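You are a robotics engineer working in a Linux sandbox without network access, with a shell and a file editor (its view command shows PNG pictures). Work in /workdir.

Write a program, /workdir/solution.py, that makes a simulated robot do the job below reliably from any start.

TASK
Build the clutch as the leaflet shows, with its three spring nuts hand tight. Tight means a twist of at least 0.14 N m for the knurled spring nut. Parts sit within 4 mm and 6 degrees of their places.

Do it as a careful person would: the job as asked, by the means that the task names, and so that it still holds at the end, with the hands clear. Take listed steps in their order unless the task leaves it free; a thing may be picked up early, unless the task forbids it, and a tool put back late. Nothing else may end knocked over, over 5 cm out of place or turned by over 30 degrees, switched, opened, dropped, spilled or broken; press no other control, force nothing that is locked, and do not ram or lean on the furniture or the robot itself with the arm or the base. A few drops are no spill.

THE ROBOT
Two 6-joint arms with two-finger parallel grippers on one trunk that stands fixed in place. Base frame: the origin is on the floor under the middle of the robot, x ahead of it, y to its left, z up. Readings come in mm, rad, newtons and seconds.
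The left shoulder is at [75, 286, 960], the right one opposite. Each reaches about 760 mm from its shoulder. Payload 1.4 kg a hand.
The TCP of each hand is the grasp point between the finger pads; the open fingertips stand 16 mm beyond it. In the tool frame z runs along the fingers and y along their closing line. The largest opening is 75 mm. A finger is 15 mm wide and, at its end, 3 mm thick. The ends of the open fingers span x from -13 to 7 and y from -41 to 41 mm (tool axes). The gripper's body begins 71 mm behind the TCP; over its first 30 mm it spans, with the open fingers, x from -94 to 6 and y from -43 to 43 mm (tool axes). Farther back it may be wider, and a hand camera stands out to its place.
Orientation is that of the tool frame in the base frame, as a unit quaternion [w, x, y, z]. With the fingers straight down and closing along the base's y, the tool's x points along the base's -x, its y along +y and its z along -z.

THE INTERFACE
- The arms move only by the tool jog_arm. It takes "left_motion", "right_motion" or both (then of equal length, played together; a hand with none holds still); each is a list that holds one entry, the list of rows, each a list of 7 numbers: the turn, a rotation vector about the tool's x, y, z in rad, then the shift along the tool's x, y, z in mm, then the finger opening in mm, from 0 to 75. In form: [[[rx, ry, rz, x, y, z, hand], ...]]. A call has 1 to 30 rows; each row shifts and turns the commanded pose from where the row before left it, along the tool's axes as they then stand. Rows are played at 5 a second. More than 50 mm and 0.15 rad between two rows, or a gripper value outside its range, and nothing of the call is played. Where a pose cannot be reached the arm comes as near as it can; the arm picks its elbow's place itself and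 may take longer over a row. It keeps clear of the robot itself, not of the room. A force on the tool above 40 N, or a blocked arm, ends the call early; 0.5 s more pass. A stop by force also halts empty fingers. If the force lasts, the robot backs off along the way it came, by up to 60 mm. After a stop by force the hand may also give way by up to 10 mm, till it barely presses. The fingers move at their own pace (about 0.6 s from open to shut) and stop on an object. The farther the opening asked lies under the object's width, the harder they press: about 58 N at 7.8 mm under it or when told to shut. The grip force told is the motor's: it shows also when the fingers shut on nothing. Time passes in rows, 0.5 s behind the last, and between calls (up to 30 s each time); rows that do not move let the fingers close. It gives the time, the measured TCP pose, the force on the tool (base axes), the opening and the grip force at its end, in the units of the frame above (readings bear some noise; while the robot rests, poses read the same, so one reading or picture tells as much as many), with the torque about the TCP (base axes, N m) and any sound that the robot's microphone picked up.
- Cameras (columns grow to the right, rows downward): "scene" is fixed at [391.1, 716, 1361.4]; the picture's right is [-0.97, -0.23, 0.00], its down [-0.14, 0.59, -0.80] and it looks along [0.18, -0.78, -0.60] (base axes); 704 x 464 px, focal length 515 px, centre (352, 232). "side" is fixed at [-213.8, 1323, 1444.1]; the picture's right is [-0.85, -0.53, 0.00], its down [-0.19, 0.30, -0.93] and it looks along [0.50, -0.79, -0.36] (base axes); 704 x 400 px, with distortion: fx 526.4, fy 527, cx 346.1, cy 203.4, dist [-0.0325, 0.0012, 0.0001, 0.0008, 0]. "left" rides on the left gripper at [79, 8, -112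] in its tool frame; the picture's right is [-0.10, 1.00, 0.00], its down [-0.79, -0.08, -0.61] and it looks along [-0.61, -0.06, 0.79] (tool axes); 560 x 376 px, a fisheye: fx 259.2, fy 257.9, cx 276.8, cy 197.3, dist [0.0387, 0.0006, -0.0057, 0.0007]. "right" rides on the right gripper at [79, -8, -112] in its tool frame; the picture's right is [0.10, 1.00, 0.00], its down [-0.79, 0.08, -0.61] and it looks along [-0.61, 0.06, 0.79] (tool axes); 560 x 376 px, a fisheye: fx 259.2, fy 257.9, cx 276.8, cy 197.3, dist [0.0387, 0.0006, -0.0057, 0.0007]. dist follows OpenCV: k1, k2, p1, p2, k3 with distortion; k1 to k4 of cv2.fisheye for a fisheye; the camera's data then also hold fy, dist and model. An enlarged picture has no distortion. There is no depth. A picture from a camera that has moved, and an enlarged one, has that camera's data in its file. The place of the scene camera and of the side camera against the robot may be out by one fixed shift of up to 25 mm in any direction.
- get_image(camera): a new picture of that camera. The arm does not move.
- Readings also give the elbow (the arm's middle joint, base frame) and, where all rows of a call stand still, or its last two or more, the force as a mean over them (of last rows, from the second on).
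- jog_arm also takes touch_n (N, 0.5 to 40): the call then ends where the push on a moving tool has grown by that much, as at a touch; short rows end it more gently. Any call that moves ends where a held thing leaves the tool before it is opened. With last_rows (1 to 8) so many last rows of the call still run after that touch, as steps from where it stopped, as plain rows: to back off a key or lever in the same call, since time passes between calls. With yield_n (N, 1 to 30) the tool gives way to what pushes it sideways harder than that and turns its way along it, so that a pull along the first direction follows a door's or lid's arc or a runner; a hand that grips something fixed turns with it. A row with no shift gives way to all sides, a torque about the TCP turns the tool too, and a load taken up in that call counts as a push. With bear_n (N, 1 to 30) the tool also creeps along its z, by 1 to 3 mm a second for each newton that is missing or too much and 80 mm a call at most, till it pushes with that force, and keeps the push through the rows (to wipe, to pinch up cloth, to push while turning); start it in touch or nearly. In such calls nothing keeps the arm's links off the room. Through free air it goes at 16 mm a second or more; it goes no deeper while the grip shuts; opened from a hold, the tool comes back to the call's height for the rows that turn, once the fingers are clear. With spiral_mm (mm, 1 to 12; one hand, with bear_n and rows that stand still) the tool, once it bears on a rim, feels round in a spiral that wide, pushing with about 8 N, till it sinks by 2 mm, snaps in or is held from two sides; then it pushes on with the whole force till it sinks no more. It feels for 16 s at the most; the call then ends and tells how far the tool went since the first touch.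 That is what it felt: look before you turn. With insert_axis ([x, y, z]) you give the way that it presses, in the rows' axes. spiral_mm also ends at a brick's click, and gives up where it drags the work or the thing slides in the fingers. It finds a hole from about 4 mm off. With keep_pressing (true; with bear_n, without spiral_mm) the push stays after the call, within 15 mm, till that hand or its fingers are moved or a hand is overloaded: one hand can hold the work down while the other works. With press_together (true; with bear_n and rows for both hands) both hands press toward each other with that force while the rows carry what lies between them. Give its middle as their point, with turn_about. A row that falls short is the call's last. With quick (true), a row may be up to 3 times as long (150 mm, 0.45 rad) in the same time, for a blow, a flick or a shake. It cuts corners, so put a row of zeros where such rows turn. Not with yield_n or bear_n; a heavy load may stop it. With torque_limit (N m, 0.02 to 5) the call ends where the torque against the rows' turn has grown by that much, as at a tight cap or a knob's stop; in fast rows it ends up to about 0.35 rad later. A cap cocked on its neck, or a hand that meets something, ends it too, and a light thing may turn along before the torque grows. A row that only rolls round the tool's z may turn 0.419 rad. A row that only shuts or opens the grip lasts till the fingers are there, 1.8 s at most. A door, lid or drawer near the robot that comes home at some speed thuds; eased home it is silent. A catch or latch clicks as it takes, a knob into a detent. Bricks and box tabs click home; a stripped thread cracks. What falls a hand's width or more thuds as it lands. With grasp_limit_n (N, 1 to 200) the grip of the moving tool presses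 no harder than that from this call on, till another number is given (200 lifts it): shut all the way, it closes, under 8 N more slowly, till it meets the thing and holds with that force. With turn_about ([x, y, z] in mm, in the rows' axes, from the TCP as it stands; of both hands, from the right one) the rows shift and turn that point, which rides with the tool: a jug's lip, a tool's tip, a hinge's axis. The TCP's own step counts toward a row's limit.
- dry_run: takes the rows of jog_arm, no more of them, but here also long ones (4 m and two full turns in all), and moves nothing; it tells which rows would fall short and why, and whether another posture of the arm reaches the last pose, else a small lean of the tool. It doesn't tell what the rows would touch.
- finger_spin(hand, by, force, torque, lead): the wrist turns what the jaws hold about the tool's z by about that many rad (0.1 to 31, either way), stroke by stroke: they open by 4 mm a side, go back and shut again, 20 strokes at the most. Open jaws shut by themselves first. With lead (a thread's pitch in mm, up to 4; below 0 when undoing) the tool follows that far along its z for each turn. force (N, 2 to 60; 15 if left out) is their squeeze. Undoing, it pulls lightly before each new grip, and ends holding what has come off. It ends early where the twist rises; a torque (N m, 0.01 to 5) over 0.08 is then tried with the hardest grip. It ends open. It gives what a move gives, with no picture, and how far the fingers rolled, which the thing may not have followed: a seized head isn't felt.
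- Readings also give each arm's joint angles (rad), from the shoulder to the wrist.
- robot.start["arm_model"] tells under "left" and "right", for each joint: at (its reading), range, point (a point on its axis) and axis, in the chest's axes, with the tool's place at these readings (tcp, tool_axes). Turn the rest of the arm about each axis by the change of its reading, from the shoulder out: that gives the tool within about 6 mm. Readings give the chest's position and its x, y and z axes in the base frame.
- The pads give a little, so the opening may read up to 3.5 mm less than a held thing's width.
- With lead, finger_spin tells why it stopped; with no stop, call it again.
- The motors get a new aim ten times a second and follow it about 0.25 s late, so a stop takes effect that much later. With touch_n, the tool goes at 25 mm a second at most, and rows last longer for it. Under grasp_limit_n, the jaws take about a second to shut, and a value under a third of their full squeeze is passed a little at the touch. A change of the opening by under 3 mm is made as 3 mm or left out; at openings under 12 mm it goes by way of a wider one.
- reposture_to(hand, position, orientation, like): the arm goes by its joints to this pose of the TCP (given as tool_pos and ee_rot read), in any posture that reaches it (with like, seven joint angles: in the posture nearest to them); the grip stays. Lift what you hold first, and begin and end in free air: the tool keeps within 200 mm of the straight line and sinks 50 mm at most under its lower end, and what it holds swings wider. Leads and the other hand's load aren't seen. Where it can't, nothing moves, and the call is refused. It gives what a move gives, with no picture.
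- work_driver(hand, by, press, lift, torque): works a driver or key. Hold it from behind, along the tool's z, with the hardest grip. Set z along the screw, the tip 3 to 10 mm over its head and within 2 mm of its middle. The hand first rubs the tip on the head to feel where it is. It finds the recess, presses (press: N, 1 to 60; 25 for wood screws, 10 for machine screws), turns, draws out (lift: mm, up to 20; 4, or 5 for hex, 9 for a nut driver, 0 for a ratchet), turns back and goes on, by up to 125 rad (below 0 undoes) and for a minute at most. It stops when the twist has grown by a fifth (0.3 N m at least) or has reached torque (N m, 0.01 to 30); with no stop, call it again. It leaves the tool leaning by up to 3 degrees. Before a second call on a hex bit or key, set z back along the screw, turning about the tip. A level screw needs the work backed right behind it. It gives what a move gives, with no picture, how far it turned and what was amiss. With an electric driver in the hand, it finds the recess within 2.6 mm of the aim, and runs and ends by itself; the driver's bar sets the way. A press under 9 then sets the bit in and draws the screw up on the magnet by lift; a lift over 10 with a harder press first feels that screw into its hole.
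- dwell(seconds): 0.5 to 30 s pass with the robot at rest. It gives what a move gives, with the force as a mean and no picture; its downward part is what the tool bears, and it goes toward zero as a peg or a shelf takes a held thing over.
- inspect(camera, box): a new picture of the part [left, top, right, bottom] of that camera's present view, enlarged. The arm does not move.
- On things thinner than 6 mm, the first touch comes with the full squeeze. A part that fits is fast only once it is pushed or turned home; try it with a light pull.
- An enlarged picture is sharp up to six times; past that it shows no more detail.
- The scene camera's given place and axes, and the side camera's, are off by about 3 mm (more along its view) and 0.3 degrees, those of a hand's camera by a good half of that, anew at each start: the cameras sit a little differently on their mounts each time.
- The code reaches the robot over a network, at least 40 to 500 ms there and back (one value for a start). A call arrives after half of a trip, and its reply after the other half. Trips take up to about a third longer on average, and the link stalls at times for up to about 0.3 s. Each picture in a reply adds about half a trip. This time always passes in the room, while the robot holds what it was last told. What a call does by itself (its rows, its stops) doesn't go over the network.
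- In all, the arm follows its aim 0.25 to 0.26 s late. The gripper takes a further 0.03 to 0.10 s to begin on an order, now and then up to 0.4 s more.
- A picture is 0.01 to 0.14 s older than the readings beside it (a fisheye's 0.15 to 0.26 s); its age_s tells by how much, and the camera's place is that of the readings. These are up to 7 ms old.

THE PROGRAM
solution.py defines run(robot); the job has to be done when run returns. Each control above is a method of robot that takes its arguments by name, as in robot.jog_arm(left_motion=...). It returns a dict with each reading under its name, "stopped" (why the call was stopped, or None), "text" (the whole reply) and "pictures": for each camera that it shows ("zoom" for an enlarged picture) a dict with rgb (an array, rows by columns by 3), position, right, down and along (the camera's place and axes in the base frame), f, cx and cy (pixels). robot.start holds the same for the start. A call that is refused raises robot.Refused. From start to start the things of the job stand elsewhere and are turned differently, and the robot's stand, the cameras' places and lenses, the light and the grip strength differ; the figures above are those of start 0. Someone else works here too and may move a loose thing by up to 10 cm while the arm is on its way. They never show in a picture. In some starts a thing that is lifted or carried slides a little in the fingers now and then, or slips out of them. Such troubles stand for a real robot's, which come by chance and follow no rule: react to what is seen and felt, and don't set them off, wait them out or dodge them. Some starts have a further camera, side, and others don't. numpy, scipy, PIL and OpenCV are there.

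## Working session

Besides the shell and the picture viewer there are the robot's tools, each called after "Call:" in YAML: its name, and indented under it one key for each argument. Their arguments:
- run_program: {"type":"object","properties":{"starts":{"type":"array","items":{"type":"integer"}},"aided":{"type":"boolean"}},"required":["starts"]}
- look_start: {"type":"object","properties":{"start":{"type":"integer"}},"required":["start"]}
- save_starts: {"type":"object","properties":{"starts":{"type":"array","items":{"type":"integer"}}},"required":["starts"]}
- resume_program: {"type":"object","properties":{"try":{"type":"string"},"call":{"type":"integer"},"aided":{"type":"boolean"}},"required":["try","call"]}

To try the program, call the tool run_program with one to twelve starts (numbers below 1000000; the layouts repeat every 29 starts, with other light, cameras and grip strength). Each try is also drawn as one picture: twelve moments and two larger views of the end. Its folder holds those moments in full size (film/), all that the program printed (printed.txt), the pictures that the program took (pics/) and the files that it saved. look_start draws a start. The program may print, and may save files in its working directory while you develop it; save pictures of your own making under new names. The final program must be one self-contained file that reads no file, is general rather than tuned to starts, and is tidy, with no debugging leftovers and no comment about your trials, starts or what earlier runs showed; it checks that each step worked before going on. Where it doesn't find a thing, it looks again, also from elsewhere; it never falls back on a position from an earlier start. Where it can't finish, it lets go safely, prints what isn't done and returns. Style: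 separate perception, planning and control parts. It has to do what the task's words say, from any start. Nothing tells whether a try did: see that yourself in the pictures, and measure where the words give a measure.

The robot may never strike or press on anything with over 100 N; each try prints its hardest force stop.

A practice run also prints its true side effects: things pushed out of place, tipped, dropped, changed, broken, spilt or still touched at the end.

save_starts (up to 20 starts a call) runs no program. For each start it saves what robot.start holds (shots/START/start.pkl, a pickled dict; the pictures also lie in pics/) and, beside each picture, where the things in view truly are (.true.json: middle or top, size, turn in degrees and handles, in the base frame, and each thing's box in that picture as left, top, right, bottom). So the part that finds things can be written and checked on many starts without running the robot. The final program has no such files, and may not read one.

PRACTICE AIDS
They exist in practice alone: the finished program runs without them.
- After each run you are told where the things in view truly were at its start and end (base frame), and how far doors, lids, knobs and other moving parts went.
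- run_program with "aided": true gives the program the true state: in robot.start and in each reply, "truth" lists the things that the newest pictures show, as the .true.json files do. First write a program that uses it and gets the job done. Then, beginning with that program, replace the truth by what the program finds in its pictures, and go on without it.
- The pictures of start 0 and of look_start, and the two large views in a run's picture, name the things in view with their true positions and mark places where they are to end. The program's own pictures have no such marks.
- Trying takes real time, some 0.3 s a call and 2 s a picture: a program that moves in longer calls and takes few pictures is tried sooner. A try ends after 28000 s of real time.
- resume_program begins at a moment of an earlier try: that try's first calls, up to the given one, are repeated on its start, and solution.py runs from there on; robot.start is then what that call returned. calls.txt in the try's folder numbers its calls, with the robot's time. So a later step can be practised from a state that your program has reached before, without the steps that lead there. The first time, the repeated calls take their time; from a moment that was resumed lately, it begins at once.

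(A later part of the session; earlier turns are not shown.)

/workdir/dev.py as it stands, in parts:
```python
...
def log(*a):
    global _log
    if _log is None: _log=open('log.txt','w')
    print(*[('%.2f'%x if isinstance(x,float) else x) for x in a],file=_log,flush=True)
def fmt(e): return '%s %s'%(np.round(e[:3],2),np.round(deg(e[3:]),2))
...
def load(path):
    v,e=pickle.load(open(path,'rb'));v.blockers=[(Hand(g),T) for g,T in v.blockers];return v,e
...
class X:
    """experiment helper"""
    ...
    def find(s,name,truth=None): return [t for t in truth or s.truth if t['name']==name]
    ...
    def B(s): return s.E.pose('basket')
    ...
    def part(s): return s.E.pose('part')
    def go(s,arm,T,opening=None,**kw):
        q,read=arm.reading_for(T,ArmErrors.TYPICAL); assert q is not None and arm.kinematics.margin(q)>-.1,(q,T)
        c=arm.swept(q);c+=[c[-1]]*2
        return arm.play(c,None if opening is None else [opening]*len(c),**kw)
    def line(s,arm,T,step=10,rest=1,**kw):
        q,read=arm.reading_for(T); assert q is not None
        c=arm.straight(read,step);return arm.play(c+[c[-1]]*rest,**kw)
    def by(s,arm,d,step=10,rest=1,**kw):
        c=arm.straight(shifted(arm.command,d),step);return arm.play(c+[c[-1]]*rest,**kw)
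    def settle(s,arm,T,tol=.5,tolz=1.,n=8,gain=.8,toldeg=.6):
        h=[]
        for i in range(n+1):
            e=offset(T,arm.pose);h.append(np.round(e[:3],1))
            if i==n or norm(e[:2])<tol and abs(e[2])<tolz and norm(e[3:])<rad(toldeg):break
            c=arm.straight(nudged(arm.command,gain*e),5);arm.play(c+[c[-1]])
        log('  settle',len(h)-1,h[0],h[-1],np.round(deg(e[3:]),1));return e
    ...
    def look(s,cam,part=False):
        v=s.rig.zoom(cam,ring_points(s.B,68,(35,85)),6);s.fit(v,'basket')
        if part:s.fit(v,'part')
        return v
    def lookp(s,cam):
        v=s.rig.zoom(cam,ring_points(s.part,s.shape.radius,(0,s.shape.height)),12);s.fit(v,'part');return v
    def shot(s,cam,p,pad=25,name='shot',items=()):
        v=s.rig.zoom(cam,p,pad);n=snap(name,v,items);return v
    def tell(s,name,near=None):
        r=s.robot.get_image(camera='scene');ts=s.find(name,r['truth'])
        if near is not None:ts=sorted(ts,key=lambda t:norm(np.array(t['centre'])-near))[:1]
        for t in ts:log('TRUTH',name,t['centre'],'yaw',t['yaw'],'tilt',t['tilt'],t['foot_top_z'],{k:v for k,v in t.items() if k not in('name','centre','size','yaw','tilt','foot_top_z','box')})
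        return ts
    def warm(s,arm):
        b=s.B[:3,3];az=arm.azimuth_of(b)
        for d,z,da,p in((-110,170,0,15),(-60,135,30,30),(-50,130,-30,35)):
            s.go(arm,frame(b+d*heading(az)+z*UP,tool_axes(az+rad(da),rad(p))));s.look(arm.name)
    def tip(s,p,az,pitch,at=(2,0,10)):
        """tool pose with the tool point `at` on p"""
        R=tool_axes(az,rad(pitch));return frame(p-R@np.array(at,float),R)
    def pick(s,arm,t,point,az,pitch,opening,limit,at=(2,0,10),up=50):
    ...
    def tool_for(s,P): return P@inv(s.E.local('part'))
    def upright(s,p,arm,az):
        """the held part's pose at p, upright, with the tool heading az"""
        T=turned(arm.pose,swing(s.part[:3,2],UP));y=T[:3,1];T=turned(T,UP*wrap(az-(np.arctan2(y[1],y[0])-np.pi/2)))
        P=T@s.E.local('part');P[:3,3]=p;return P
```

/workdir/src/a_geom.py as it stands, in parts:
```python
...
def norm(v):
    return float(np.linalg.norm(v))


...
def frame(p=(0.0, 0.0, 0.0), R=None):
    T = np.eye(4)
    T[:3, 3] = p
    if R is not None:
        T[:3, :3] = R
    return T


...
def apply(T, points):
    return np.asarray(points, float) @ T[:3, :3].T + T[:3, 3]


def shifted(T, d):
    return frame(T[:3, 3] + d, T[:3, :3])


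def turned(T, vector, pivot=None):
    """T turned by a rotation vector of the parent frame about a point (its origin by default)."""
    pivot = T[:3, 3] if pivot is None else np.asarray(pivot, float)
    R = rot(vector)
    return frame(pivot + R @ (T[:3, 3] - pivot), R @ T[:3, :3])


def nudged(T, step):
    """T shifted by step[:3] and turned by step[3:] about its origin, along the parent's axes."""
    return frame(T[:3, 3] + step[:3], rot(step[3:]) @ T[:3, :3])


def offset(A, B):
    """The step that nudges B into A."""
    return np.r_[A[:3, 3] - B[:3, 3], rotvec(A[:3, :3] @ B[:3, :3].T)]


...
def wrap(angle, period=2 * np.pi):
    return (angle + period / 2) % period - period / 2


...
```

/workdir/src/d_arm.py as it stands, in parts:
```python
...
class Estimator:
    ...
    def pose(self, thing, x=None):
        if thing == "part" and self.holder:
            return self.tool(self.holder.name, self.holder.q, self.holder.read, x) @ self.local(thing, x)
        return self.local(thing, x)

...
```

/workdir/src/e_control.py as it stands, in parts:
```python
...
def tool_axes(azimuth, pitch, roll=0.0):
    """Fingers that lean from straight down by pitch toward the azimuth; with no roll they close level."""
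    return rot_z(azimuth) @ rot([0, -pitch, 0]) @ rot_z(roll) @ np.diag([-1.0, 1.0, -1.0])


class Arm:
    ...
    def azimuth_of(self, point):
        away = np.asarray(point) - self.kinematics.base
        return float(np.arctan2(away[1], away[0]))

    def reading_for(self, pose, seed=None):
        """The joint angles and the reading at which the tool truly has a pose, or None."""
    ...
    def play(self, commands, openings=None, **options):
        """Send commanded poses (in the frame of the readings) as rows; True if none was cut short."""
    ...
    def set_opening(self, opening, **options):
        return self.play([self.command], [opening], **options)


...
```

```bash
cd /workdir && cat dev.py solution.py
```

```text
"""development helpers (not part of the solution)"""
import sys,pickle,json,time,os
sys.path.insert(0,'/workdir/src')
from e_control import *
cv2.setNumThreads(1)
np.set_printoptions(precision=2,suppress=True,linewidth=200)
_log=None
def log(*a):
    global _log
    if _log is None: _log=open('log.txt','w')
    print(*[('%.2f'%x if isinstance(x,float) else x) for x in a],file=_log,flush=True)
def fmt(e): return '%s %s'%(np.round(e[:3],2),np.round(deg(e[3:]),2))
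def fpose(T): return '%s tilt %.1f yaw %.1f'%(np.round(T[:3,3],1),deg(tilt_of(T)),deg(yaw_of(T)))
def draw(v,items,scale=1,blockers=(),gamma=.7):
    im=cv2.resize((255*(v.rgb[...,::-1]/255)**gamma).astype(np.uint8),None,fx=scale,fy=scale,interpolation=cv2.INTER_CUBIC)
    for k,(S,T) in enumerate(items):
        P,Tn=v.outline(S,T,list(blockers)+[x for j,x in enumerate(items) if j!=k])
        if not len(P):continue
        u,n=v.trace(P,Tn,T)
        for a,m in zip(u*scale-.5,n):
            t=np.array([m[1],-m[0]])*1.5;cv2.line(im,tuple(((a-t)*16).astype(int)),tuple(((a+t)*16).astype(int)),[(0,255,0),(255,0,255),(0,255,255),(255,255,0)][k%4],1,cv2.LINE_AA,4)
    return im
_n=[0]
def snap(name,v,items=(),**k):
    _n[0]+=1;os.makedirs('dbg',exist_ok=True);cv2.imwrite(f'dbg/{_n[0]:03d}_{name}.jpg',draw(v,items,**k));return _n[0]
def keep(name,v,**extra):
    os.makedirs('views',exist_ok=True);c=v.cache;v.cache={};b=v.blockers;v.blockers=[(s.gap,T) for s,T in b if isinstance(s,Hand)];pickle.dump((v,extra),open(f'views/{name}.pkl','wb'));v.cache=c;v.blockers=b
def load(path):
    v,e=pickle.load(open(path,'rb'));v.blockers=[(Hand(g),T) for g,T in v.blockers];return v,e
def ring_points(T,r,zs): return apply(T,[polar(r,a,z) for a in np.arange(12)*np.pi/6 for z in zs])
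def truth_pose(t): return frame([*t['centre'][:2],t['foot_top_z'][0]],rot_z(rad(t['yaw'])))
SH={s.name:s for s in(BASKET,FRICTION,STEEL,PRESSURE,LIFTER,CUP,SPRING,NUT)}
_call=Rig.call
def _logged(self,tool,**k):
    r=_call(self,tool,**k)
    odd=[l for l in r['text'].split('\n') if l.split(':')[0] not in _KNOWN and 'joints allow' not in l and not l.startswith('truth')]
    if odd: log('!!',tool,' | '.join(odd)[:400])
    return r
_KNOWN={'clock','chest position','chest axes'}|{h+'_'+k for h in('left','right') for k in('tool_pos','ee_rot','wrist_force','wrist_torque','finger_gap','grasp_force','joint angles','elbow')}
Rig.call=_logged
class X:
    """experiment helper"""
    def __init__(s,robot):
        s.robot=robot;s.rig=Rig(robot);s.E=s.rig.estimator;s.R=s.rig.arms['right'];s.L=s.rig.arms['left'];s.truth=robot.start['truth'];s.built=[];s.shape=None
        for a in(s.R,s.L):
            f=s.rig.calibrate_mount(a);log('mount',a.name,f.quality,fmt(s.E.state(a.name)[ArmErrors.MOUNT]))
        s.E.track('basket',truth_pose(s.find('clutch basket')[0]),spread([1,1,.01],[.001,.001,1]));s.look('scene')
    def find(s,name,truth=None): return [t for t in truth or s.truth if t['name']==name]
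    @property
    def B(s): return s.E.pose('basket')
    @property
    def part(s): return s.E.pose('part')
    def go(s,arm,T,opening=None,**kw):
        q,read=arm.reading_for(T,ArmErrors.TYPICAL); assert q is not None and arm.kinematics.margin(q)>-.1,(q,T)
        c=arm.swept(q);c+=[c[-1]]*2
        return arm.play(c,None if opening is None else [opening]*len(c),**kw)
    def line(s,arm,T,step=10,rest=1,**kw):
        q,read=arm.reading_for(T); assert q is not None
        c=arm.straight(read,step);return arm.play(c+[c[-1]]*rest,**kw)
    def by(s,arm,d,step=10,rest=1,**kw):
        c=arm.straight(shifted(arm.command,d),step);return arm.play(c+[c[-1]]*rest,**kw)
    def settle(s,arm,T,tol=.5,tolz=1.,n=8,gain=.8,toldeg=.6):
        h=[]
        for i in range(n+1):
            e=offset(T,arm.pose);h.append(np.round(e[:3],1))
            if i==n or norm(e[:2])<tol and abs(e[2])<tolz and norm(e[3:])<rad(toldeg):break
            c=arm.straight(nudged(arm.command,gain*e),5);arm.play(c+[c[-1]])
        log('  settle',len(h)-1,h[0],h[-1],np.round(deg(e[3:]),1));return e
    def others(s,but=None):
        out=[(S,s.B@T) for S,T in s.built]
        if but!='basket':out.append((BASKET,s.B))
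        if but!='part' and s.shape:out.append((s.shape,s.part))
        return out
    def fit(s,v,thing,name=None,minq=.45):
        S=BASKET if thing=='basket' else s.shape;prior=s.E.pose(thing);bl=s.others(thing)
        fit=locate(v,S,prior,s.E.doubt(v,thing)+spread(.3,.1 if S.radius>30 else .5),bl,good=.62);e=offset(fit.pose,prior)
        n=snap(f'{v.camera}_{thing}',v,[(S,fit.pose)],blockers=bl)
        if thing=='part':keep(f'{n:03d}',v,shape=S.name,pose=fit.pose,q=fit.quality,held=bool(s.E.holder),others=[(a.name,b) for a,b in bl])
        if fit.quality>minq:
            s.E.see(v,thing,S,fit);v.blockers=[(Hand(a.gap),a.pose) for a in(s.R,s.L)]
        log(n,v.camera,S.name,'q',fit.quality,fit.count,'innov',fmt(e),'now',fpose(s.E.pose(thing)));return fit
    def look(s,cam,part=False):
        v=s.rig.zoom(cam,ring_points(s.B,68,(35,85)),6);s.fit(v,'basket')
        if part:s.fit(v,'part')
        return v
    def lookp(s,cam):
        v=s.rig.zoom(cam,ring_points(s.part,s.shape.radius,(0,s.shape.height)),12);s.fit(v,'part');return v
    def shot(s,cam,p,pad=25,name='shot',items=()):
        v=s.rig.zoom(cam,p,pad);n=snap(name,v,items);return v
    def tell(s,name,near=None):
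        r=s.robot.get_image(camera='scene');ts=s.find(name,r['truth'])
        if near is not None:ts=sorted(ts,key=lambda t:norm(np.array(t['centre'])-near))[:1]
        for t in ts:log('TRUTH',name,t['centre'],'yaw',t['yaw'],'tilt',t['tilt'],t['foot_top_z'],{k:v for k,v in t.items() if k not in('name','centre','size','yaw','tilt','foot_top_z','box')})
        return ts
    def warm(s,arm):
        b=s.B[:3,3];az=arm.azimuth_of(b)
        for d,z,da,p in((-110,170,0,15),(-60,135,30,30),(-50,130,-30,35)):
            s.go(arm,frame(b+d*heading(az)+z*UP,tool_axes(az+rad(da),rad(p))));s.look(arm.name)
    def tip(s,p,az,pitch,at=(2,0,10)):
        """tool pose with the tool point `at` on p"""
        R=tool_axes(az,rad(pitch));return frame(p-R@np.array(at,float),R)
    def pick(s,arm,t,point,az,pitch,opening,limit,at=(2,0,10),up=50):
        s.shape=SH[t['name']];s.E.track('part',truth_pose(t),spread([1.5,1.5,.3],[.2,.2,1.5 if s.shape.radius>30 else .1]))
        G=lambda:s.tip(apply(s.part,point(s.part) if callable(point) else point),az,pitch,at)
        s.go(arm,shifted(G(),70*UP-40*heading(az)),opening);s.lookp(arm.name)
        s.line(arm,shifted(G(),22*UP));s.lookp(arm.name);s.settle(arm,shifted(G(),22*UP),1,3)
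        s.line(arm,shifted(G(),4*UP),5);s.lookp(arm.name);s.settle(arm,G(),.7,.8);s.lookp(arm.name)
        before=s.part
        arm.set_opening(0,grasp_limit_n=limit);arm.play([arm.command]*2);log('grip',arm.gap,arm.grip,'tool err',fmt(offset(G(),arm.pose)))
        s.E.hand_over(arm);s.E.loosen('part',spread([.5,1.5,.5],[2,1,1]));log('in hand',fmt(offset(s.E.local('part'),np.eye(4))))
        s.by(arm,up*UP,8,2);log('lifted',arm.gap,arm.grip,arm.force);s.lookp(arm.name);log('in hand',fmt(offset(s.E.local('part'),np.eye(4))))
    def tool_for(s,P): return P@inv(s.E.local('part'))
    def upright(s,p,arm,az):
        """the held part's pose at p, upright, with the tool heading az"""
        T=turned(arm.pose,swing(s.part[:3,2],UP));y=T[:3,1];T=turned(T,UP*wrap(az-(np.arctan2(y[1],y[0])-np.pi/2)))
        P=T@s.E.local('part');P[:3,3]=p;return P
import sys; sys.path.insert(0,'/workdir')
from dev import *
def run(robot):
    x=X(robot);R=x.R;L=x.L;x.warm(L);x.go(L,frame([330,330,960],tool_axes(0,.2)));x.warm(R)
    t=x.find('knurled spring nut')[0];p=np.array(t['centre'])
    x.pick(R,t,(0,0,8),R.azimuth_of(p),25,32,15)
    studs=apply(x.B,STUDS);k=np.argmin([norm(s-R.kinematics.base) for s in studs]);az=R.azimuth_of(studs[k])
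    c=x.B[:3,3]+90*UP;x.go(L,x.tip(c,L.azimuth_of(c)-rad(20),48,(40,0,175)));x.look('left')
    goal=lambda h:x.tool_for(x.upright(apply(x.B,STUDS[k]+UP*(STUD_TOP+h)),R,az))
    rel=lambda:apply(inv(x.B),x.part[:3,3])-STUDS[k]-UP*STUD_TOP
    x.by(R,70*UP);x.go(R,goal(25));x.look('right');x.lookp('left');x.lookp('right')
    x.line(R,goal(4),5);x.lookp('left');x.look('right');x.settle(R,goal(3),.4,1.5);x.lookp('left');x.look('right');x.settle(R,goal(2),.3,1.)
    log('CALL',x.rig.reply['clock'],rel())
    for i in range(5):
        e=offset(goal(0),R.pose);x.by(R,-2*UP+np.r_[.7*e[:2],0],1);log('down',rel(),'cmd-read',offset(R.command,R.read)[:3],R.force,R.gap)
    x.look('right');x.lookp('left');log(rel());x.tell('knurled spring nut',studs[k])
    for i in range(3):
        c=R.command;piv=apply(R.read@x.E.local('part'),[0,0,6])
        R.play([turned(c,-UP*rad(5*j),piv) for j in range(1,5)]);log('turn',rel(),R.force,R.torque,[k for k in x.rig.reply if 'sound' in k])
    x.look('right');x.lookp('left');log(rel());x.tell('knurled spring nut',studs[k])
    R.set_opening(30);x.shot('right',studs[k]+95*UP);x.shot('left',studs[k]+95*UP);x.tell('knurled spring nut',studs[k]);x.tell('clutch basket')
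```

View /workdir/start0/pics/000_scene.png

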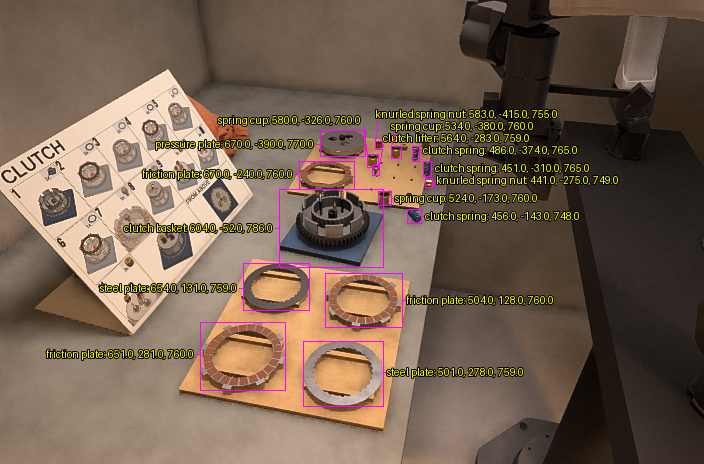

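```bash
cd /workdir && cat runs/014*/log.txt | tail -40; ls runs/014*/ runs/014*/dbg; tail -12 runs/014*/calls.txt | cut -c1-200; cat L
```

```text
!! jog_arm left_mean force: [0.64, -0.47, 0.1] | right_mean force: [0.23, 0.02, -0.21]
!! jog_arm left_mean force: [0.76, -0.14, -0.09] | right_mean force: [0.01, -0.29, 0.15]
grip 17.80 14.20 tool err [-0.07 -0.79  0.97] [-0.03 -0.23  0.04]
in hand [ 5.22 -0.74 16.24] [133.71 -93.64 -29.57]
!! jog_arm left_mean force: [0.77, -0.05, 0.06] | right_mean force: [0.14, -0.28, -1.95]
lifted 17.80 14.20 [ 0.  -0.2 -0.8]
12 right knurled spring nut q 0.70 87 innov [ 3.05  1.81 -1.78] [-0.23 -0.07 -0.05] now [ 426.4 -166.4  794.8] tilt 0.6 yaw -90.1
in hand [ 4.   -0.18 17.18] [133.89 -93.76 -29.56]
!! jog_arm left_mean force: [-1.68, 1.31, -0.83] | right_mean force: [0.06, -0.15, -1.05]
13 left clutch basket q 0.75 888 innov [-1.34 -1.49 -0.75] [ 0.08 -0.09 -0.29] now [502.7 -13.5 740. ] tilt 0.0 yaw -84.2
!! jog_arm left_mean force: [-0.99, 0.59, -0.39] | right_mean force: [-3.1, -2.09, -0.66]
14 right clutch basket q 0.74 927 innov [-0.62  0.5  -0.18] [ 0.07 -0.1   0.05] now [502.7 -13.5 740. ] tilt 0.0 yaw -84.2
15 left knurled spring nut q 0.72 58 innov [ 3.02  2.12 -2.57] [-0.49  0.1  -0.  ] now [495.5 -34.2 854. ] tilt 0.2 yaw -78.8
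16 right knurled spring nut q 0.66 86 innov [ 0.22  0.2  -0.16] [ 0.09 -0.11  0.  ] now [495.5 -34.1 854. ] tilt 0.1 yaw -78.8
17 left knurled spring nut q 0.71 47 innov [ 0.44 -0.2   0.36] [ 0.03 -0.09 -0.02] now [492.4 -36.  836.6] tilt 0.0 yaw -78.9
18 right clutch basket q 0.73 838 innov [ 0.45  0.34 -0.78] [-0.06  0.04  0.01] now [502.5 -13.6 740. ] tilt 0.0 yaw -84.3
  settle 5 [ 0.2  0.5 -2.2] [-0.2 -0.2  0.5] [ 0.1 -0.1 -0.1]
19 left knurled spring nut q 0.69 54 innov [-0.3   0.33 -0.14] [-0.1  -0.17 -0.  ] now [492.6 -35.  833.9] tilt 0.1 yaw -78.5
20 right clutch basket q 0.74 836 innov [ 0.12  0.81 -0.13] [-0.03 -0.    0.07] now [502.5 -13.6 740. ] tilt 0.0 yaw -84.3
  settle 0 [-0.1 -0.1 -0.1] [-0.1 -0.1 -0.1] [ 0.1 -0.  -0.1]
CALL 69.30 [-0.04  0.13  2.12]
down [-0.03  0.44  1.54] cmd-read [-0.17  0.65 -0.44] [ 0.1 -0.7 -0.7] 17.80
down [-0.49 -0.22 -0.62] cmd-read [ 0.23  0.28 -0.24] [ 0.2 -0.6  0. ] 17.80
down [ 0.17 -0.22 -1.81] cmd-read [ 0.33  0.64 -1.04] [-0.1 -0.6  1.1] 17.80
down [-0.33 -0.68 -3.09] cmd-read [ 0.99  0.36 -1.74] [ 0.3 -0.2  1.2] 17.80
down [-0.03 -0.62 -3.19] cmd-read [ 1.41  0.47 -3.64] [-0.1 -0.2  1.7] 17.80
21 right clutch basket q 0.75 838 innov [-0.21  0.42 -0.37] [0.01 0.03 0.04] now [502.5 -13.6 740. ] tilt 0.0 yaw -84.3
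22 left knurled spring nut q 0.68 56 innov [ 0.33  0.46 -0.34] [-0.22 -0.04 -0.01] now [492.5 -35.5 828.2] tilt 0.3 yaw -78.7
[ 0.06 -0.09 -3.34]
TRUTH knurled spring nut [493.0, -36.0, 835.0] yaw -77.00 tilt 0 [828.0, 841.0] {}
turn [-0.41 -0.06 -3.76] [-3.5 -2.3  0.7] [0.01 0.03 0.1 ] []
turn [-0.58 -0.48 -3.75] [-5.3 -4.5  0.1] [0.01 0.   0.03] []
turn [-0.01  0.05 -3.63] [-2.9 -3.2 -0.3] [-0.07  0.05  0.08] []
23 right clutch basket q 0.72 864 innov [-0.05 -0.05 -0.25] [ 0.01  0.04 -0.07] now [502.5 -13.6 740. ] tilt 0.0 yaw -84.3
24 left knurled spring nut q 0.66 51 innov [-0.43 -0.01  0.03] [-0.11 -0.05 -0.04] now [492.4 -35.4 828.1] tilt 2.2 yaw -138.3
[-0.07 -0.2  -3.35]
TRUTH knurled spring nut [493.0, -36.0, 835.0] yaw -136.00 tilt 0 [828.0, 841.0] {}
!! jog_arm left_mean force: [-0.76, 0.62, -0.5] | right_mean force: [0.8, 0.27, 0.36]
TRUTH knurled spring nut [493.0, -36.0, 835.0] yaw -136.00 tilt 0 [828.0, 841.0] {}
TRUTH clutch basket [502.0, -14.0, 786.0] yaw -84.00 tilt 0 [740.0, 831.0] {}
runs/014_start23/:
calls.txt
dbg
film
film.png
log.txt
pics
printed.txt
solution.py
views

runs/014_start23/dbg:
001_scene_basket.jpg
002_left_basket.jpg
003_left_basket.jpg
004_left_basket.jpg
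005_right_basket.jpg
006_right_basket.jpg
007_right_basket.jpg
008_right_part.jpg
009_right_part.jpg
010_right_part.jpg
011_right_part.jpg
012_right_part.jpg
013_left_basket.jpg
014_right_basket.jpg
015_left_part.jpg
016_right_part.jpg
017_left_part.jpg
018_right_basket.jpg
019_left_part.jpg
020_right_basket.jpg
021_right_basket.jpg
022_left_part.jpg
023_right_basket.jpg
024_left_part.jpg
025_shot.jpg
026_shot.jpg
56 79.2 s get_image
57 80.8 s jog_arm
58 82.4 s jog_arm
59 83.9 s jog_arm
60 84.2 s inspect
61 84.6 s inspect
62 85.1 s get_image
63 86.3 s jog_arm
64 86.6 s inspect
65 86.9 s inspect
66 87.3 s get_image
67 87.6 s get_image
#!/bin/bash
# print the log of the last run(s)
d=$(ls -d /workdir/runs/* | tail -${1:-1} | head -1); echo $d; cat $d/log.txt
```

```bash
cd /workdir && cat tr.py | head -30; cat > tmp/lay.py <<'E'
import json,glob,numpy as np
def things(s):
    d={}
    best=None
    for f in glob.glob(f'/workdir/shots/{s}/pics/*.true.json')+glob.glob(f'/workdir/shots/{s}/*.true.json'):
        t=json.load(open(f)); t=t if isinstance(t,list) else t.get('things',t)
        for x in t: d[(x['name'],tuple(x['centre']))]=x
    return list(d.values())
if __name__=='__main__':
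  for s in range(29):
    T=things(s)
    r=lambda t,y:int(np.hypot(t['centre'][0]-60,t['centre'][1]-y))
    b=[t for t in T if t['name']=='clutch basket'][0]
    P=[t for t in T if t['name']=='pressure plate']
    F=[t for t in T if t['name'] in('friction plate','steel plate')]
    sm=[t for t in T if t['name'] in('spring cup','clutch spring','knurled spring nut','clutch lifter')]
    print(s,b['centre'][:2],'R',r(b,-300),'L',r(b,300),'| P',[(r(t,-300),t['tilt']) for t in P],'Fr',[r(t,-300) for t in F if t['centre'][1]<b['centre'][1]],'left',sorted(r(t,300) for t in F if t['centre'][1]>b['centre'][1]),'small',min(r(t,-300) for t in sm),max(r(t,-300) for t in sm),[(t['name'].split()[-1][:3],t['tilt']) for t in sm if t['tilt']>3])
E
python3 tmp/lay.py
```

```text
import json,glob,pickle,numpy as np
def things(s):
    out=[]
    for c in ['scene','side','right','left']:
        try: t=json.load(open(f'/workdir/shots/{s}/pics/000_{c}.true.json'))['things']
        except FileNotFoundError: continue
        for x in t:
            if not any(o['name']==x['name'] and np.allclose(o['centre'],x['centre'],atol=1.5) for o in out): out.append(x)
    return out
if __name__=='__main__':
  for s in range(32):
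    t=things(s); d=pickle.load(open(f'shots/{s}/start.pkl','rb'))
    ab={'clutch basket':'B','friction plate':'F','steel plate':'S','clutch lifter':'L','pressure plate':'P','spring cup':'c','clutch spring':'s','knurled spring nut':'n'}
    t.sort(key=lambda x:'BFSPLcsn'.find(ab.get(x['name'],'?')))
    print(s,list(d['pictures']),d['chest position'],' '.join(f"{ab.get(x['name'],x['name'])}({x['centre'][0]:.0f},{x['centre'][1]:.0f},{x['centre'][2]:.0f}|{x['yaw']:.0f}"+(f" T{x['tilt']}" if x['tilt'] else '')+")" for x in t))
0 [604.0, -52.0] R 597 L 647 | P [(616, 0)] Fr [612] left [441, 476, 591, 617] small 381 535 [('spr', 90), ('nut', 90)]
1 [593.0, -15.0] R 604 L 619 | P [(590, 7)] Fr [570] left [399, 404, 547, 552] small 342 471 [('spr', 90)]
2 [558.0, -1.0] R 580 L 581 | P [(561, 0)] Fr [570] left [413, 429, 563, 575] small 350 481 []
3 [584.0, -8.0] R 599 L 607 | P [(605, 14)] Fr [575] left [387, 407, 537, 552] small 335 534 []
4 [665.0, 45.0] R 696 L 656 | P [(636, 6)] Fr [630] left [467, 469, 616, 617] small 392 527 [('cup', 83), ('spr', 90)]
5 [528.0, 3.0] R 557 L 554 | P [(543, 5)] Fr [570] left [411, 424, 561, 570] small 313 453 [('cup', 83)]
6 [550.0, 50.0] R 602 L 550 | P [(595, 11)] Fr [582] left [407, 409, 555, 557] small 344 528 [('cup', 83)]
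7 [593.0, -57.0] R 585 L 641 | P [(589, 14)] Fr [563] left [401, 433, 551, 575] small 359 476 []
8 [581.0, -2.0] R 600 L 602 | P [(554, 14)] Fr [556] left [413, 423, 563, 570] small 344 461 []
9 [488.0, 106.0] R 589 L 469 | P [(454, 0)] Fr [505] left [305, 335, 455, 475] small 221 450 [('spr', 90)]
10 [600.0, -50.0] R 595 L 643 | P [(616, 0)] Fr [612] left [461, 484, 611, 629] small 408 535 [('cup', 83)]
11 [595.0, 13.0] R 619 L 607 | P [(614, 0)] Fr [619] left [455, 467, 604, 614] small 385 517 [('nut', 31)]
12 [584.0, -101.0] R 560 L 659 | P [(578, 0)] Fr [560] left [400, 447, 548, 584] small 357 488 [('spr', 90)]
13 [551.0, -44.0] R 553 L 599 | P [(567, 0)] Fr [562] left [410, 440, 560, 582] small 396 482 [('cup', 83)]
14 [531.0, 114.0] R 627 L 506 | P [(596, 0)] Fr [605] left [410, 433, 560, 577] small 388 508 []
15 [593.0, 0.0] R 611 L 611 | P [(611, 0)] Fr [619] left [444, 446, 593, 594] small 383 533 [('nut', 38)]
16 [529.0, 7.0] R 560 L 553 | P [(604, 11)] Fr [570] left [411, 424, 561, 570] small 342 486 [('nut', 33)]
17 [624.0, 0.0] R 638 L 638 | P [(611, 0)] Fr [619] left [461, 472, 611, 619] small 407 517 [('nut', 90)]
18 [539.0, -56.0] R 537 L 596 | P [(521, 0)] Fr [513] left [351, 371, 501, 515] small 280 409 [('cup', 83), ('nut', 33)]
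19 [560.0, -119.0] R 531 L 652 | P [(508, 7)] Fr [492] left [340, 411, 486, 538] small 299 413 []
20 [595.0, 60.0] R 644 L 586 | P [(565, 0)] Fr [582] left [414, 419, 563, 567] small 326 504 [('cup', 83), ('spr', 90), ('nut', 21)]
21 [638.0, -22.0] R 641 L 661 | P [(580, 8)] Fr [570] left [408, 425, 558, 570] small 332 468 [('nut', 38)]
22 [600.0, -100.0] R 575 L 672 | P [(625, 0)] Fr [610] left [453, 498, 601, 636] small 405 516 []
23 [502.0, -14.0] R 526 L 542 | P [(561, 0)] Fr [570] left [389, 418, 539, 560] small 357 481 []
24 [508.0, 110.0] R 607 L 486 | P [(563, 0)] Fr [598] left [410, 433, 560, 577] small 365 504 [('cup', 83)]
25 [648.0, -47.0] R 640 L 682 | P [(589, 5)] Fr [612] left [460, 487, 610, 630] small 361 481 [('cup', 83)]
26 [566.0, -2.0] R 587 L 589 | P [(559, 0)] Fr [570] left [389, 407, 539, 552] small 355 454 [('nut', 39)]
27 [599.0, 7.0] R 620 L 613 | P [(588, 6)] Fr [570] left [411, 424, 561, 570] small 317 487 [('spr', 90)]
28 [506.0, -11.0] R 531 L 543 | P [(561, 0)] Fr [570] left [405, 410, 554, 558] small 335 487 [('cup', 83)]
```

```bash
cd /workdir && sed -i "s/'joint angles','elbow')}/'joint angles','elbow','mean force')}/" dev.py && cat > solution.py <<'E'
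import sys; sys.path.insert(0,'/workdir')
from dev import *
def run(robot):
    x=X(robot);R=x.R;L=x.L;x.warm(L);x.go(L,frame([330,330,960],tool_axes(0,.2)));x.warm(R)
    t=x.find('knurled spring nut')[0];p=np.array(t['centre'])
    x.pick(R,t,(0,0,8),R.azimuth_of(p),35,32,15)
    studs=apply(x.B,STUDS);k=np.argmin([norm(s-R.kinematics.base) for s in studs]);az=R.azimuth_of(studs[k])
    c=x.B[:3,3]+90*UP;x.go(L,x.tip(c,L.azimuth_of(c)-rad(20),48,(40,0,175)));x.look('left')
    goal=lambda h:x.tool_for(x.upright(apply(x.B,STUDS[k]+UP*(STUD_TOP+h)),R,az+rad(30)))
    rel=lambda:apply(inv(x.B),x.part[:3,3])-STUDS[k]-UP*STUD_TOP
    x.by(R,70*UP);x.go(R,goal(25));x.look('right');x.lookp('left');x.lookp('right')
    x.line(R,goal(4),5);x.lookp('left');x.look('right');x.settle(R,goal(3),.4,1.5);x.lookp('left');x.look('right');x.settle(R,goal(2),.3,1.)
    log('CALL',x.rig.reply['clock'],rel())
    for i in range(5):
        e=offset(goal(0),R.pose);x.by(R,-2*UP+np.r_[.7*e[:2],0],1);log('down',rel(),'cmd-read',offset(R.command,R.read)[:3],R.force,R.gap)
    x.look('right');x.lookp('left');log(rel());x.tell('knurled spring nut',studs[k])
    local=x.E.local('part');z=rel()[2]
    def at(phi,z):
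        return x.tool_for(x.upright(apply(x.B,STUDS[k]+UP*(STUD_TOP+z)),R,az+rad(phi)))
    T0=at(0,0);piv=apply(x.B,STUDS[k])
    def cmd(phi,z): return R.reading_for(shifted(turned(T0,UP*rad(phi),piv),z*UP))[1]
    bias=np.zeros(6)
    for i in range(48):
        ok=R.play([cmd(phi,z-1) for phi in np.linspace(38,-38,12)]+[cmd(-38,z-1)],[0]*13,torque_limit=0.2)
        zz=rel()[2];log(i,'ok',ok,'end',rel(),'az %.1f'%deg(wrap(np.arctan2(R.pose[1,1],R.pose[0,1])-np.pi/2-az)),R.force,R.torque,R.gap,R.grip,x.rig.reply['clock'])
        R.set_opening(27)
        if i%4==3 or not ok:
            ts=x.tell('knurled spring nut',studs[k]);x.tell('clutch basket');z=ts[0]['foot_top_z'][0]-TABLE_Z-STUD_TOP
        R.play([nudged(cmd(phi,z),bias) for phi in np.linspace(-38,38,12)]+[nudged(cmd(38,z),bias)])
        e=offset(cmd(38,z),R.read);bias+=.6*e;log('   back',fmt(e),R.torque)
        R.set_opening(0)
    R.set_opening(30);x.shot('right',studs[k]+85*UP);x.shot('left',studs[k]+85*UP);x.tell('knurled spring nut',studs[k]);x.tell('clutch basket')
E
```

```text
(no output)
```

Call:
run_program:
  starts: [23]
  aided: true

```text
start 23: the program ran to its end; ended at 569 s after 278 calls; force stops 0; side effects: none; picture: runs/015_start23/film.png
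truly, at the start (base frame, mm): clutch basket middle [502.0, -14.0, 786.0], turned -84.0 degrees; friction plate middle [456.0, 166.0, 760.0], turned -87.0 degrees; steel plate middle [449.0, 316.0, 759.0], turned -87.0 degrees; friction plate middle [599.0, 323.0, 760.0], turned -87.0 degrees; steel plate middle [606.0, 173.0, 759.0], turned -87.0 degrees; friction plate middle [620.0, -190.0, 760.0], turned -90.0 degrees; clutch lifter middle [489.0, -395.0, 759.0], turned 152.0 degrees; pressure plate middle [620.0, -340.0, 770.0], turned -90.0 degrees; spring cup middle [525.0, -176.0, 760.0], turned -94.0 degrees; clutch spring middle [483.0, -130.0, 765.0], turned -177.0 degrees; spring cup middle [417.0, -282.0, 760.0], turned -156.0 degrees; clutch spring middle [469.0, -334.0, 765.0], turned 91.0 degrees; spring cup middle [471.0, -286.0, 760.0], turned 108.0 degrees; clutch spring middle [520.0, -344.0, 765.0], turned -110.0 degrees; knurled spring nut middle [430.0, -165.0, 755.0], turned -90.0 degrees; knurled spring nut middle [471.0, -240.0, 755.0], turned 131.0 degrees
truly, at the end (base frame, mm): clutch basket middle [502.0, -14.0, 786.0], turned -84.0 degrees; friction plate middle [456.0, 166.0, 760.0], turned -87.0 degrees; steel plate middle [449.0, 316.0, 759.0], turned -87.0 degrees; friction plate middle [599.0, 323.0, 760.0], turned -87.0 degrees; steel plate middle [606.0, 173.0, 759.0], turned -87.0 degrees; friction plate middle [620.0, -190.0, 760.0], turned -90.0 degrees; clutch lifter middle [489.0, -395.0, 759.0], turned 152.0 degrees; pressure plate middle [620.0, -340.0, 770.0], turned -90.0 degrees; spring cup middle [525.0, -176.0, 760.0], turned -94.0 degrees; clutch spring middle [483.0, -130.0, 765.0], turned -177.0 degrees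; spring cup middle [417.0, -282.0, 760.0], turned -156.0 degrees; clutch spring middle [469.0, -334.0, 765.0], turned 91.0 degrees; spring cup middle [471.0, -286.0, 760.0], turned 108.0 degrees; clutch spring middle [520.0, -344.0, 765.0], turned -110.0 degrees; knurled spring nut middle [493.0, -36.0, 829.0], turned -41.0 degrees; knurled spring nut middle [471.0, -240.0, 755.0], turned 131.0 degrees
```

```bash
cd /workdir && ./L | sed -n '/CALL/,$p' | cut -c1-260
```

```text
CALL 72.50 [ 0.05 -0.11  1.49]
down [-0.31  0.18  1.01] cmd-read [ 0.79 -1.55  1.49] [0.5 0.6 0. ] 17.80
down [ 0.23 -0.03 -0.27] cmd-read [ 0.91 -1.24  0.79] [ 0.2 -0.1 -2. ] 17.80
down [-0.38  0.71 -0.34] cmd-read [ 0.35 -1.75 -1.11] [-0.2  0.1 -0.3] 17.80
down [-0.41  0.54 -1.12] cmd-read [ 0.15 -2.01 -2.31] [-1.1 -1.1  2.3] 17.80
down [-0.41  0.54 -1.12] cmd-read [-0.11 -2.26 -4.31] [ 0.2 -0.5  3.5] 17.80
21 right clutch basket q 0.74 800 innov [ 0.22  0.11 -0.55] [-0.01  0.04 -0.05] now [502.5 -13.6 740. ] tilt 0.0 yaw -84.2
22 left knurled spring nut q 0.65 65 innov [-0.07 -0.15  0.26] [-0.14 -0.19 -0.05] now [493.1 -35.  830.7] tilt 0.5 yaw -49.1
[-0.43  0.42 -0.77]
TRUTH knurled spring nut [493.0, -35.0, 837.0] yaw -48.00 tilt 0 [831.0, 844.0] {}
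0 ok True end [-0.28 -1.16 -3.27] az -37.6 [-1.1 -0.5 -0.6] [-0.06  0.11  0.02] 17.80 15.20 85.00
   back [ 0.06 -2.47 -0.39] [0.19 0.19 0.17] [0.   0.02 0.  ]
1 ok True end [ 0.22  2.49 -0.82] az -37.7 [-0.9 -0.2 -0.6] [-0.03 -0.05  0.03] 17.80 12.00 94.50
   back [ 0.06  0.03 -0.39] [-0.13 -0.09  0.  ] [-0.02 -0.04 -0.05]
2 ok True end [0.01 0.63 0.02] az -37.8 [-1.7 -1.  -0.6] [ 0.03 -0.03  0.  ] 17.80 12.50 104.10
   back [ 0.16 -1.77 -0.89] [-0.22  0.12 -0.19] [-0.01  0.08  0.04]
3 ok True end [-0.04  0.59 -1.53] az -37.9 [-1.6 -0.6 -0.3] [-0.03 -0.04  0.01] 17.80 12.50 113.90
TRUTH knurled spring nut [493.0, -36.0, 834.0] yaw 28.00 tilt 0 [827.0, 840.0] {}
TRUTH clutch basket [502.0, -14.0, 786.0] yaw -84.00 tilt 0 [740.0, 831.0] {}
   back [0.75 0.65 0.27] [ 0.13 -0.12  0.03] [0.   0.   0.01]
4 ok True end [-0.42 -0.18 -4.43] az -37.6 [ 1.1  0.3 -0.1] [-0.06 -0.06  0.  ] 17.80 13.90 124.10
   back [-0.15 -0.85 -0.33] [0.16 0.14 0.12] [-0.01  0.    0.01]
5 ok True end [ 0.04 -0.29 -5.45] az -37.9 [-1.6 -1.6  0.1] [-0.08 -0.06  0.01] 17.80 13.60 133.50
   back [ 0.45 -0.05 -0.03] [ 0.16  0.06 -0.07] [-0.02 -0.03  0.  ]
6 ok True end [-0.27 -0.3  -3.82] az -37.7 [-1.  -1.6  0. ] [ 0.05 -0.02  0.03] 17.80 12.30 143.20
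   back [-0.25 -0.35 -0.63] [-0.28 -0.1   0.04] [0.02 0.06 0.01]
7 ok True end [-0.34 -0.01 -3.73] az -37.9 [-0.9 -0.6  0.6] [ 0.09 -0.08  0.  ] 17.80 13.10 152.80
TRUTH knurled spring nut [493.0, -36.0, 833.0] yaw 98.00 tilt 0 [827.0, 840.0] {}
TRUTH clutch basket [502.0, -14.0, 786.0] yaw -84.00 tilt 0 [740.0, 831.0] {}
   back [-0.25  0.15 -0.03] [0.25 0.08 0.19] [ 0.01 -0.01  0.01]
8 ok True end [-0.22  0.14 -4.29] az -38.0 [-0.6 -2.2  0.3] [-0.03 -0.01  0.02] 17.80 12.00 162.70
   back [ 0.85  0.35 -0.03] [-0.24 -0.06 -0.1 ] [-0.06 -0.03 -0.01]
9 ok True end [-0.41  0.1  -4.09] az -37.6 [-2.  -0.8 -0.5] [-0.02 -0.04  0.02] 17.80 12.80 172.30
   back [0.55 0.25 0.87] [ 0.08  0.09 -0.15] [-0.01 -0.01  0.02]
10 ok True end [-0.41 -0.11 -4.82] az -38.1 [-0.4 -1.9 -0.3] [0.   0.02 0.01] 17.80 13.00 181.80
   back [-0.15 -0.15 -0.23] [0.06 0.01 0.11] [-0.01  0.02  0.  ]
11 ok True end [-0.46 -0.01 -4.18] az -37.8 [-0.6  0.1  0.7] [0.   0.01 0.01] 17.80 12.20 191.30
TRUTH knurled spring nut [493.0, -36.0, 832.0] yaw 171.00 tilt 0 [826.0, 839.0] {}
TRUTH clutch basket [502.0, -14.0, 786.0] yaw -84.00 tilt 0 [740.0, 831.0] {}
   back [ 0.25 -0.54 -0.34] [0.1  0.2  0.02] [-0.02  0.02  0.02]
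12 ok True end [-0.17  0.03 -5.18] az -38.2 [-1.6 -2.1  0.4] [-0.02 -0.02  0.06] 17.80 11.80 201.70
   back [ 0.55 -1.64 -0.44] [-0.29  0.02 -0.19] [0.   0.03 0.03]
13 ok True end [-0.48  0.29 -5.17] az -38.0 [-0.2 -0.8  0.6] [-0.03  0.03  0.03] 17.80 12.10 211.10
   back [0.05 0.06 0.46] [ 0.27 -0.2   0.18] [-0.05  0.   -0.04]
14 ok True end [-0.48  0.25 -5.33] az -37.9 [ 0.8 -2.   0.3] [0.04 0.05 0.04] 17.80 12.30 220.50
   back [ 0.45  0.46 -0.04] [-0.14 -0.06 -0.18] [0.04 0.03 0.  ]
15 ok True end [-0.56 -0.02 -5.1 ] az -38.0 [-1.6 -0.4  0. ] [-0.03  0.01  0.01] 17.80 12.30 230.00
TRUTH knurled spring nut [493.0, -36.0, 831.0] yaw -118.00 tilt 0 [825.0, 838.0] {}
TRUTH clutch basket [502.0, -14.0, 786.0] yaw -84.00 tilt 0 [740.0, 831.0] {}
   back [ 0.25 -0.53  0.86] [-0.19  0.22 -0.  ] [ 0.   -0.03 -0.05]
16 ok True end [-0.44  0.72 -5.75] az -38.0 [ 0.9  0.2 -0.3] [-0.04 -0.03  0.01] 17.80 12.70 240.10
   back [-0.25 -0.03  0.36] [0.06 0.14 0.08] [-0.04  0.01 -0.05]
17 ok True end [-0.44  0.22 -8.16] az -37.9 [ 0.  -0.8 -1. ] [-0.09 -0.05 -0.01] 18.20 12.70 250.00
   back [ 0.85 -0.13 -1.04] [ 0.08 -0.27 -0.15] [-0.03 -0.02 -0.02]
18 ok True end [-0.37 -0.02 -5.56] az -38.0 [-0.7 -1.6 -0.4] [ 0.04 -0.03  0.07] 18.20 13.10 259.50
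   back [-0.15 -0.03 -0.34] [ 0.1  -0.11  0.37] [ 0.01  0.   -0.02]
19 ok True end [-0.36  0.23 -5.63] az -38.2 [ 0.1 -1.2 -0.2] [-0.04  0.07  0.04] 18.20 13.50 268.80
TRUTH knurled spring nut [493.0, -36.0, 831.0] yaw -54.00 tilt 0 [824.0, 837.0] {}
TRUTH clutch basket [502.0, -14.0, 786.0] yaw -84.00 tilt 0 [740.0, 831.0] {}
   back [-0.06  0.37 -0.24] [-0.25  0.13  0.04] [-0.01  0.02  0.01]
20 ok True end [-0.14  0.08 -6.44] az -38.0 [0.7 0.7 1.1] [-0.09  0.02  0.01] 18.50 13.40 279.30
   back [ 1.24 -2.03 -0.64] [ 0.07 -0.2  -0.23] [0.   0.08 0.04]
21 ok True end [-0.64 -0.75 -8.89] az -38.1 [-0.4 -1.2  0.6] [ 0.   -0.08  0.03] 18.50 9.00 289.10
   back [0.14 0.67 0.26] [ 0.09  0.19 -0.04] [-0.01  0.   -0.01]
22 ok True end [-0.6  -0.59 -8.05] az -38.0 [-0.2 -1.2  0.2] [-0.02 -0.03  0.  ] 18.50 13.80 298.90
   back [0.14 0.37 0.96] [-0.22 -0.11  0.26] [-0.03  0.02  0.02]
23 ok True end [-0.79 -0.25 -8.34] az -38.0 [ 0.1 -2.2  0.7] [-0.05 -0.02  0.05] 18.20 12.90 309.40
TRUTH knurled spring nut [493.0, -36.0, 830.0] yaw 3.00 tilt 0 [823.0, 836.0] {}
TRUTH clutch basket [502.0, -14.0, 786.0] yaw -84.00 tilt 0 [740.0, 831.0] {}
   back [-0.36 -0.32  0.15] [0.07 0.23 0.09] [-0.02 -0.02 -0.02]
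24 ok True end [-0.69  0.61 -9.79] az -37.9 [-3.7 -4.9  0.2] [ 0.05 -0.04  0.06] 17.80 13.70 320.30
   back [ 1.24 -1.62 -0.95] [ 0.07 -0.29 -0.37] [-0.02  0.07  0.02]
25 ok True end [-0.54  0.29 -7.66] az -38.2 [ 0.3 -1.  -1. ] [-0.04  0.06  0.01] 17.80 13.40 330.50
   back [-0.36  0.58 -0.55] [-0.07  0.11 -0.06] [ 0.   -0.03  0.  ]
26 ok True end [-0.8  -1.44 -7.94] az -37.8 [-0.4 -1.3 -0.2] [-0.1  -0.03  0.01] 17.80 13.10 340.40
   back [-0.16  0.98  0.55] [0.39 0.04 0.16] [ 0.   -0.01 -0.02]
27 ok True end [-0.69 -0.38 -8.15] az -38.1 [ 0.3 -1.   0.1] [-0.04  0.03  0.02] 17.80 12.20 349.90
TRUTH knurled spring nut [493.0, -36.0, 829.0] yaw 64.00 tilt 0 [822.0, 835.0] {}
TRUTH clutch basket [502.0, -14.0, 786.0] yaw -84.00 tilt 0 [740.0, 831.0] {}
   back [ 0.34 -1.02 -0.35] [ 0.11 -0.06 -0.09] [ 0.02 -0.03 -0.04]
28 ok True end [-0.7   0.76 -8.44] az -38.2 [3.5 1.2 0.4] [0.01 0.02 0.06] 17.80 12.70 360.10
   back [ 0.34 -0.02 -0.15] [-0.49  0.    0.  ] [-0.01 -0.01  0.01]
29 ok True end [-0.91 -1.19 -8.3 ] az -37.6 [-0.4 -2.3 -0.1] [0.   0.02 0.1 ] 17.80 13.20 369.60
   back [ 0.14 -0.32 -1.05] [ 0.32 -0.03  0.14] [-0.03  0.   -0.02]
30 ok True end [-0.9  -1.47 -8.14] az -37.6 [1.3 0.  0.2] [-0.03 -0.04  0.1 ] 17.80 12.80 379.70
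   back [-1.46  0.58  0.25] [-0.39  0.05 -0.03] [-0.02 -0.03 -0.03]
31 ok True end [-0.36  1.22 -9.45] az -37.8 [ 1.1 -0.5  1.4] [0.01 0.02 0.12] 17.80 13.50 391.40
TRUTH knurled spring nut [493.0, -36.0, 829.0] yaw -38.00 tilt 0 [822.0, 835.0] {}
TRUTH clutch basket [502.0, -14.0, 786.0] yaw -84.00 tilt 0 [740.0, 831.0] {}
   back [0.54 0.28 0.35] [0.3  0.04 0.09] [ 0.01 -0.01 -0.02]
32 ok True end [-0.57  1.2  -9.54] az -37.7 [ 0.5 -0.9 -1.1] [-0.01  0.    0.11] 17.80 15.10 403.50
   back [ 0.84 -1.52  0.65] [ 0.23 -0.07 -0.3 ] [ 0.    0.06 -0.04]
33 ok True end [-0.38  0.75 -8.55] az -37.8 [ 0.  -1.5  0.6] [-0.01 -0.02  0.11] 17.80 14.00 414.60
   back [-0.56  0.68 -0.55] [-0.09 -0.09  0.13] [-0.09 -0.04 -0.06]
34 ok True end [-0.59  1.15 -9.65] az -38.0 [ 0.8 -0.9 -0.2] [-0.04  0.07  0.12] 17.80 14.10 424.70
   back [ 0.74 -1.42  0.15] [-0.01  0.21 -0.1 ] [0.   0.01 0.  ]
35 ok True end [-0.79 -1.03 -8.39] az -37.8 [-0.9 -1.5 -0.1] [0.02 0.06 0.13] 17.80 13.70 435.00
TRUTH knurled spring nut [493.0, -36.0, 829.0] yaw -40.00 tilt 0 [822.0, 835.0] {}
TRUTH clutch basket [502.0, -14.0, 786.0] yaw -84.00 tilt 0 [740.0, 831.0] {}
   back [-0.26  0.38 -0.05] [ 0.09 -0.06  0.16] [-0.01 -0.01 -0.04]
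36 ok True end [-0.85 -1.43 -8.2 ] az -37.6 [-1.1 -1.6  0.1] [-0.02 -0.02  0.11] 17.80 14.00 445.10
   back [-0.26 -0.12 -0.35] [-0.09  0.19 -0.02] [-0.03 -0.01 -0.02]
37 ok True end [-0.88 -0.91 -8.18] az -37.7 [-0.3 -0.9  0.6] [-0.04  0.    0.14] 17.80 13.40 455.30
   back [0.94 0.08 0.45] [ 0.02 -0.16  0.  ] [ 0.01 -0.01 -0.02]
38 ok True end [-0.77 -0.71 -8.6 ] az -37.5 [ 0.7 -1.8  0.5] [-0.03  0.01  0.12] 17.80 14.10 465.70
   back [-0.56 -1.02 -0.25] [0.06 0.01 0.07] [-0.03 -0.01 -0.02]
39 ok True end [-0.69 -0.85 -8.3 ] az -37.7 [ 2.  -0.4  1.3] [0.01 0.   0.14] 17.80 13.70 476.50
TRUTH knurled spring nut [493.0, -36.0, 829.0] yaw -40.00 tilt 0 [822.0, 835.0] {}
TRUTH clutch basket [502.0, -14.0, 786.0] yaw -84.00 tilt 0 [740.0, 831.0] {}
   back [ 0.74 -1.62 -1.25] [-0.27 -0.15 -0.3 ] [-0.01  0.07  0.05]
40 ok True end [-0.93 -1.35 -7.82] az -37.7 [2.4 0.4 0.6] [0.01 0.01 0.18] 17.80 13.70 487.80
   back [-0.26  1.08  0.15] [-0.32  0.08  0.15] [-0.01  0.01 -0.03]
41 ok True end [-0.64  1.1  -8.88] az -38.3 [-0.7 -2.1  0.3] [ 0.04 -0.02  0.1 ] 17.80 13.90 497.30
   back [-0.36  0.58 -0.25] [0.33 0.01 0.16] [ 0.   -0.03  0.  ]
42 ok True end [-0.68  1.42 -8.88] az -37.8 [ 1.5 -1.5  0. ] [0.03 0.02 0.1 ] 17.80 14.40 507.00
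   back [ 0.44 -1.12  0.35] [ 0.26 -0.04  0.09] [-0.01  0.01 -0.02]
43 ok True end [-0.52  1.08 -9.87] az -38.2 [ 0.1 -1.7 -0.7] [ 0.01 -0.02  0.14] 17.80 13.90 517.50
TRUTH knurled spring nut [493.0, -36.0, 829.0] yaw -40.00 tilt 0 [822.0, 835.0] {}
TRUTH clutch basket [502.0, -14.0, 786.0] yaw -84.00 tilt 0 [740.0, 831.0] {}
   back [ 0.24  0.08 -0.55] [-0.04  0.05 -0.3 ] [ 0.    0.01 -0.01]
44 ok True end [-0.83 -1.62 -8.49] az -37.8 [ 0.8 -0.3  1.5] [-0.1   0.05  0.07] 17.80 13.00 528.80
   back [0.14 0.28 1.25] [ 0.09 -0.04  0.1 ] [ 0.   -0.02 -0.05]
45 ok True end [-0.51  1.32 -9.45] az -38.2 [ 0.2 -2.4 -1.7] [ 0.01 -0.05  0.11] 17.80 14.10 538.80
   back [ 0.14 -0.62 -0.25] [-0.55  0.07  0.04] [-0.02  0.   -0.06]
46 ok True end [-1.09 -1.11 -8.4 ] az -37.9 [ 0.7 -0.8 -0.1] [-0.01 -0.03  0.08] 17.80 13.50 548.90
   back [ 0.24  0.08 -0.35] [ 0.06 -0.18 -0.05] [ 0.02  0.06 -0.01]
47 ok True end [-0.57  0.67 -8.48] az -38.1 [-0.1 -2.5  0.7] [0.03 0.04 0.11] 17.80 13.70 559.60
TRUTH knurled spring nut [493.0, -36.0, 829.0] yaw -41.00 tilt 0 [822.0, 835.0] {}
TRUTH clutch basket [502.0, -14.0, 786.0] yaw -84.00 tilt 0 [740.0, 831.0] {}
   back [ 0.04 -0.92 -0.55] [-0.    0.11  0.07] [ 0.01 -0.02  0.04]
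TRUTH knurled spring nut [493.0, -36.0, 829.0] yaw -41.00 tilt 0 [822.0, 835.0] {}
TRUTH clutch basket [502.0, -14.0, 786.0] yaw -84.00 tilt 0 [740.0, 831.0] {}
```

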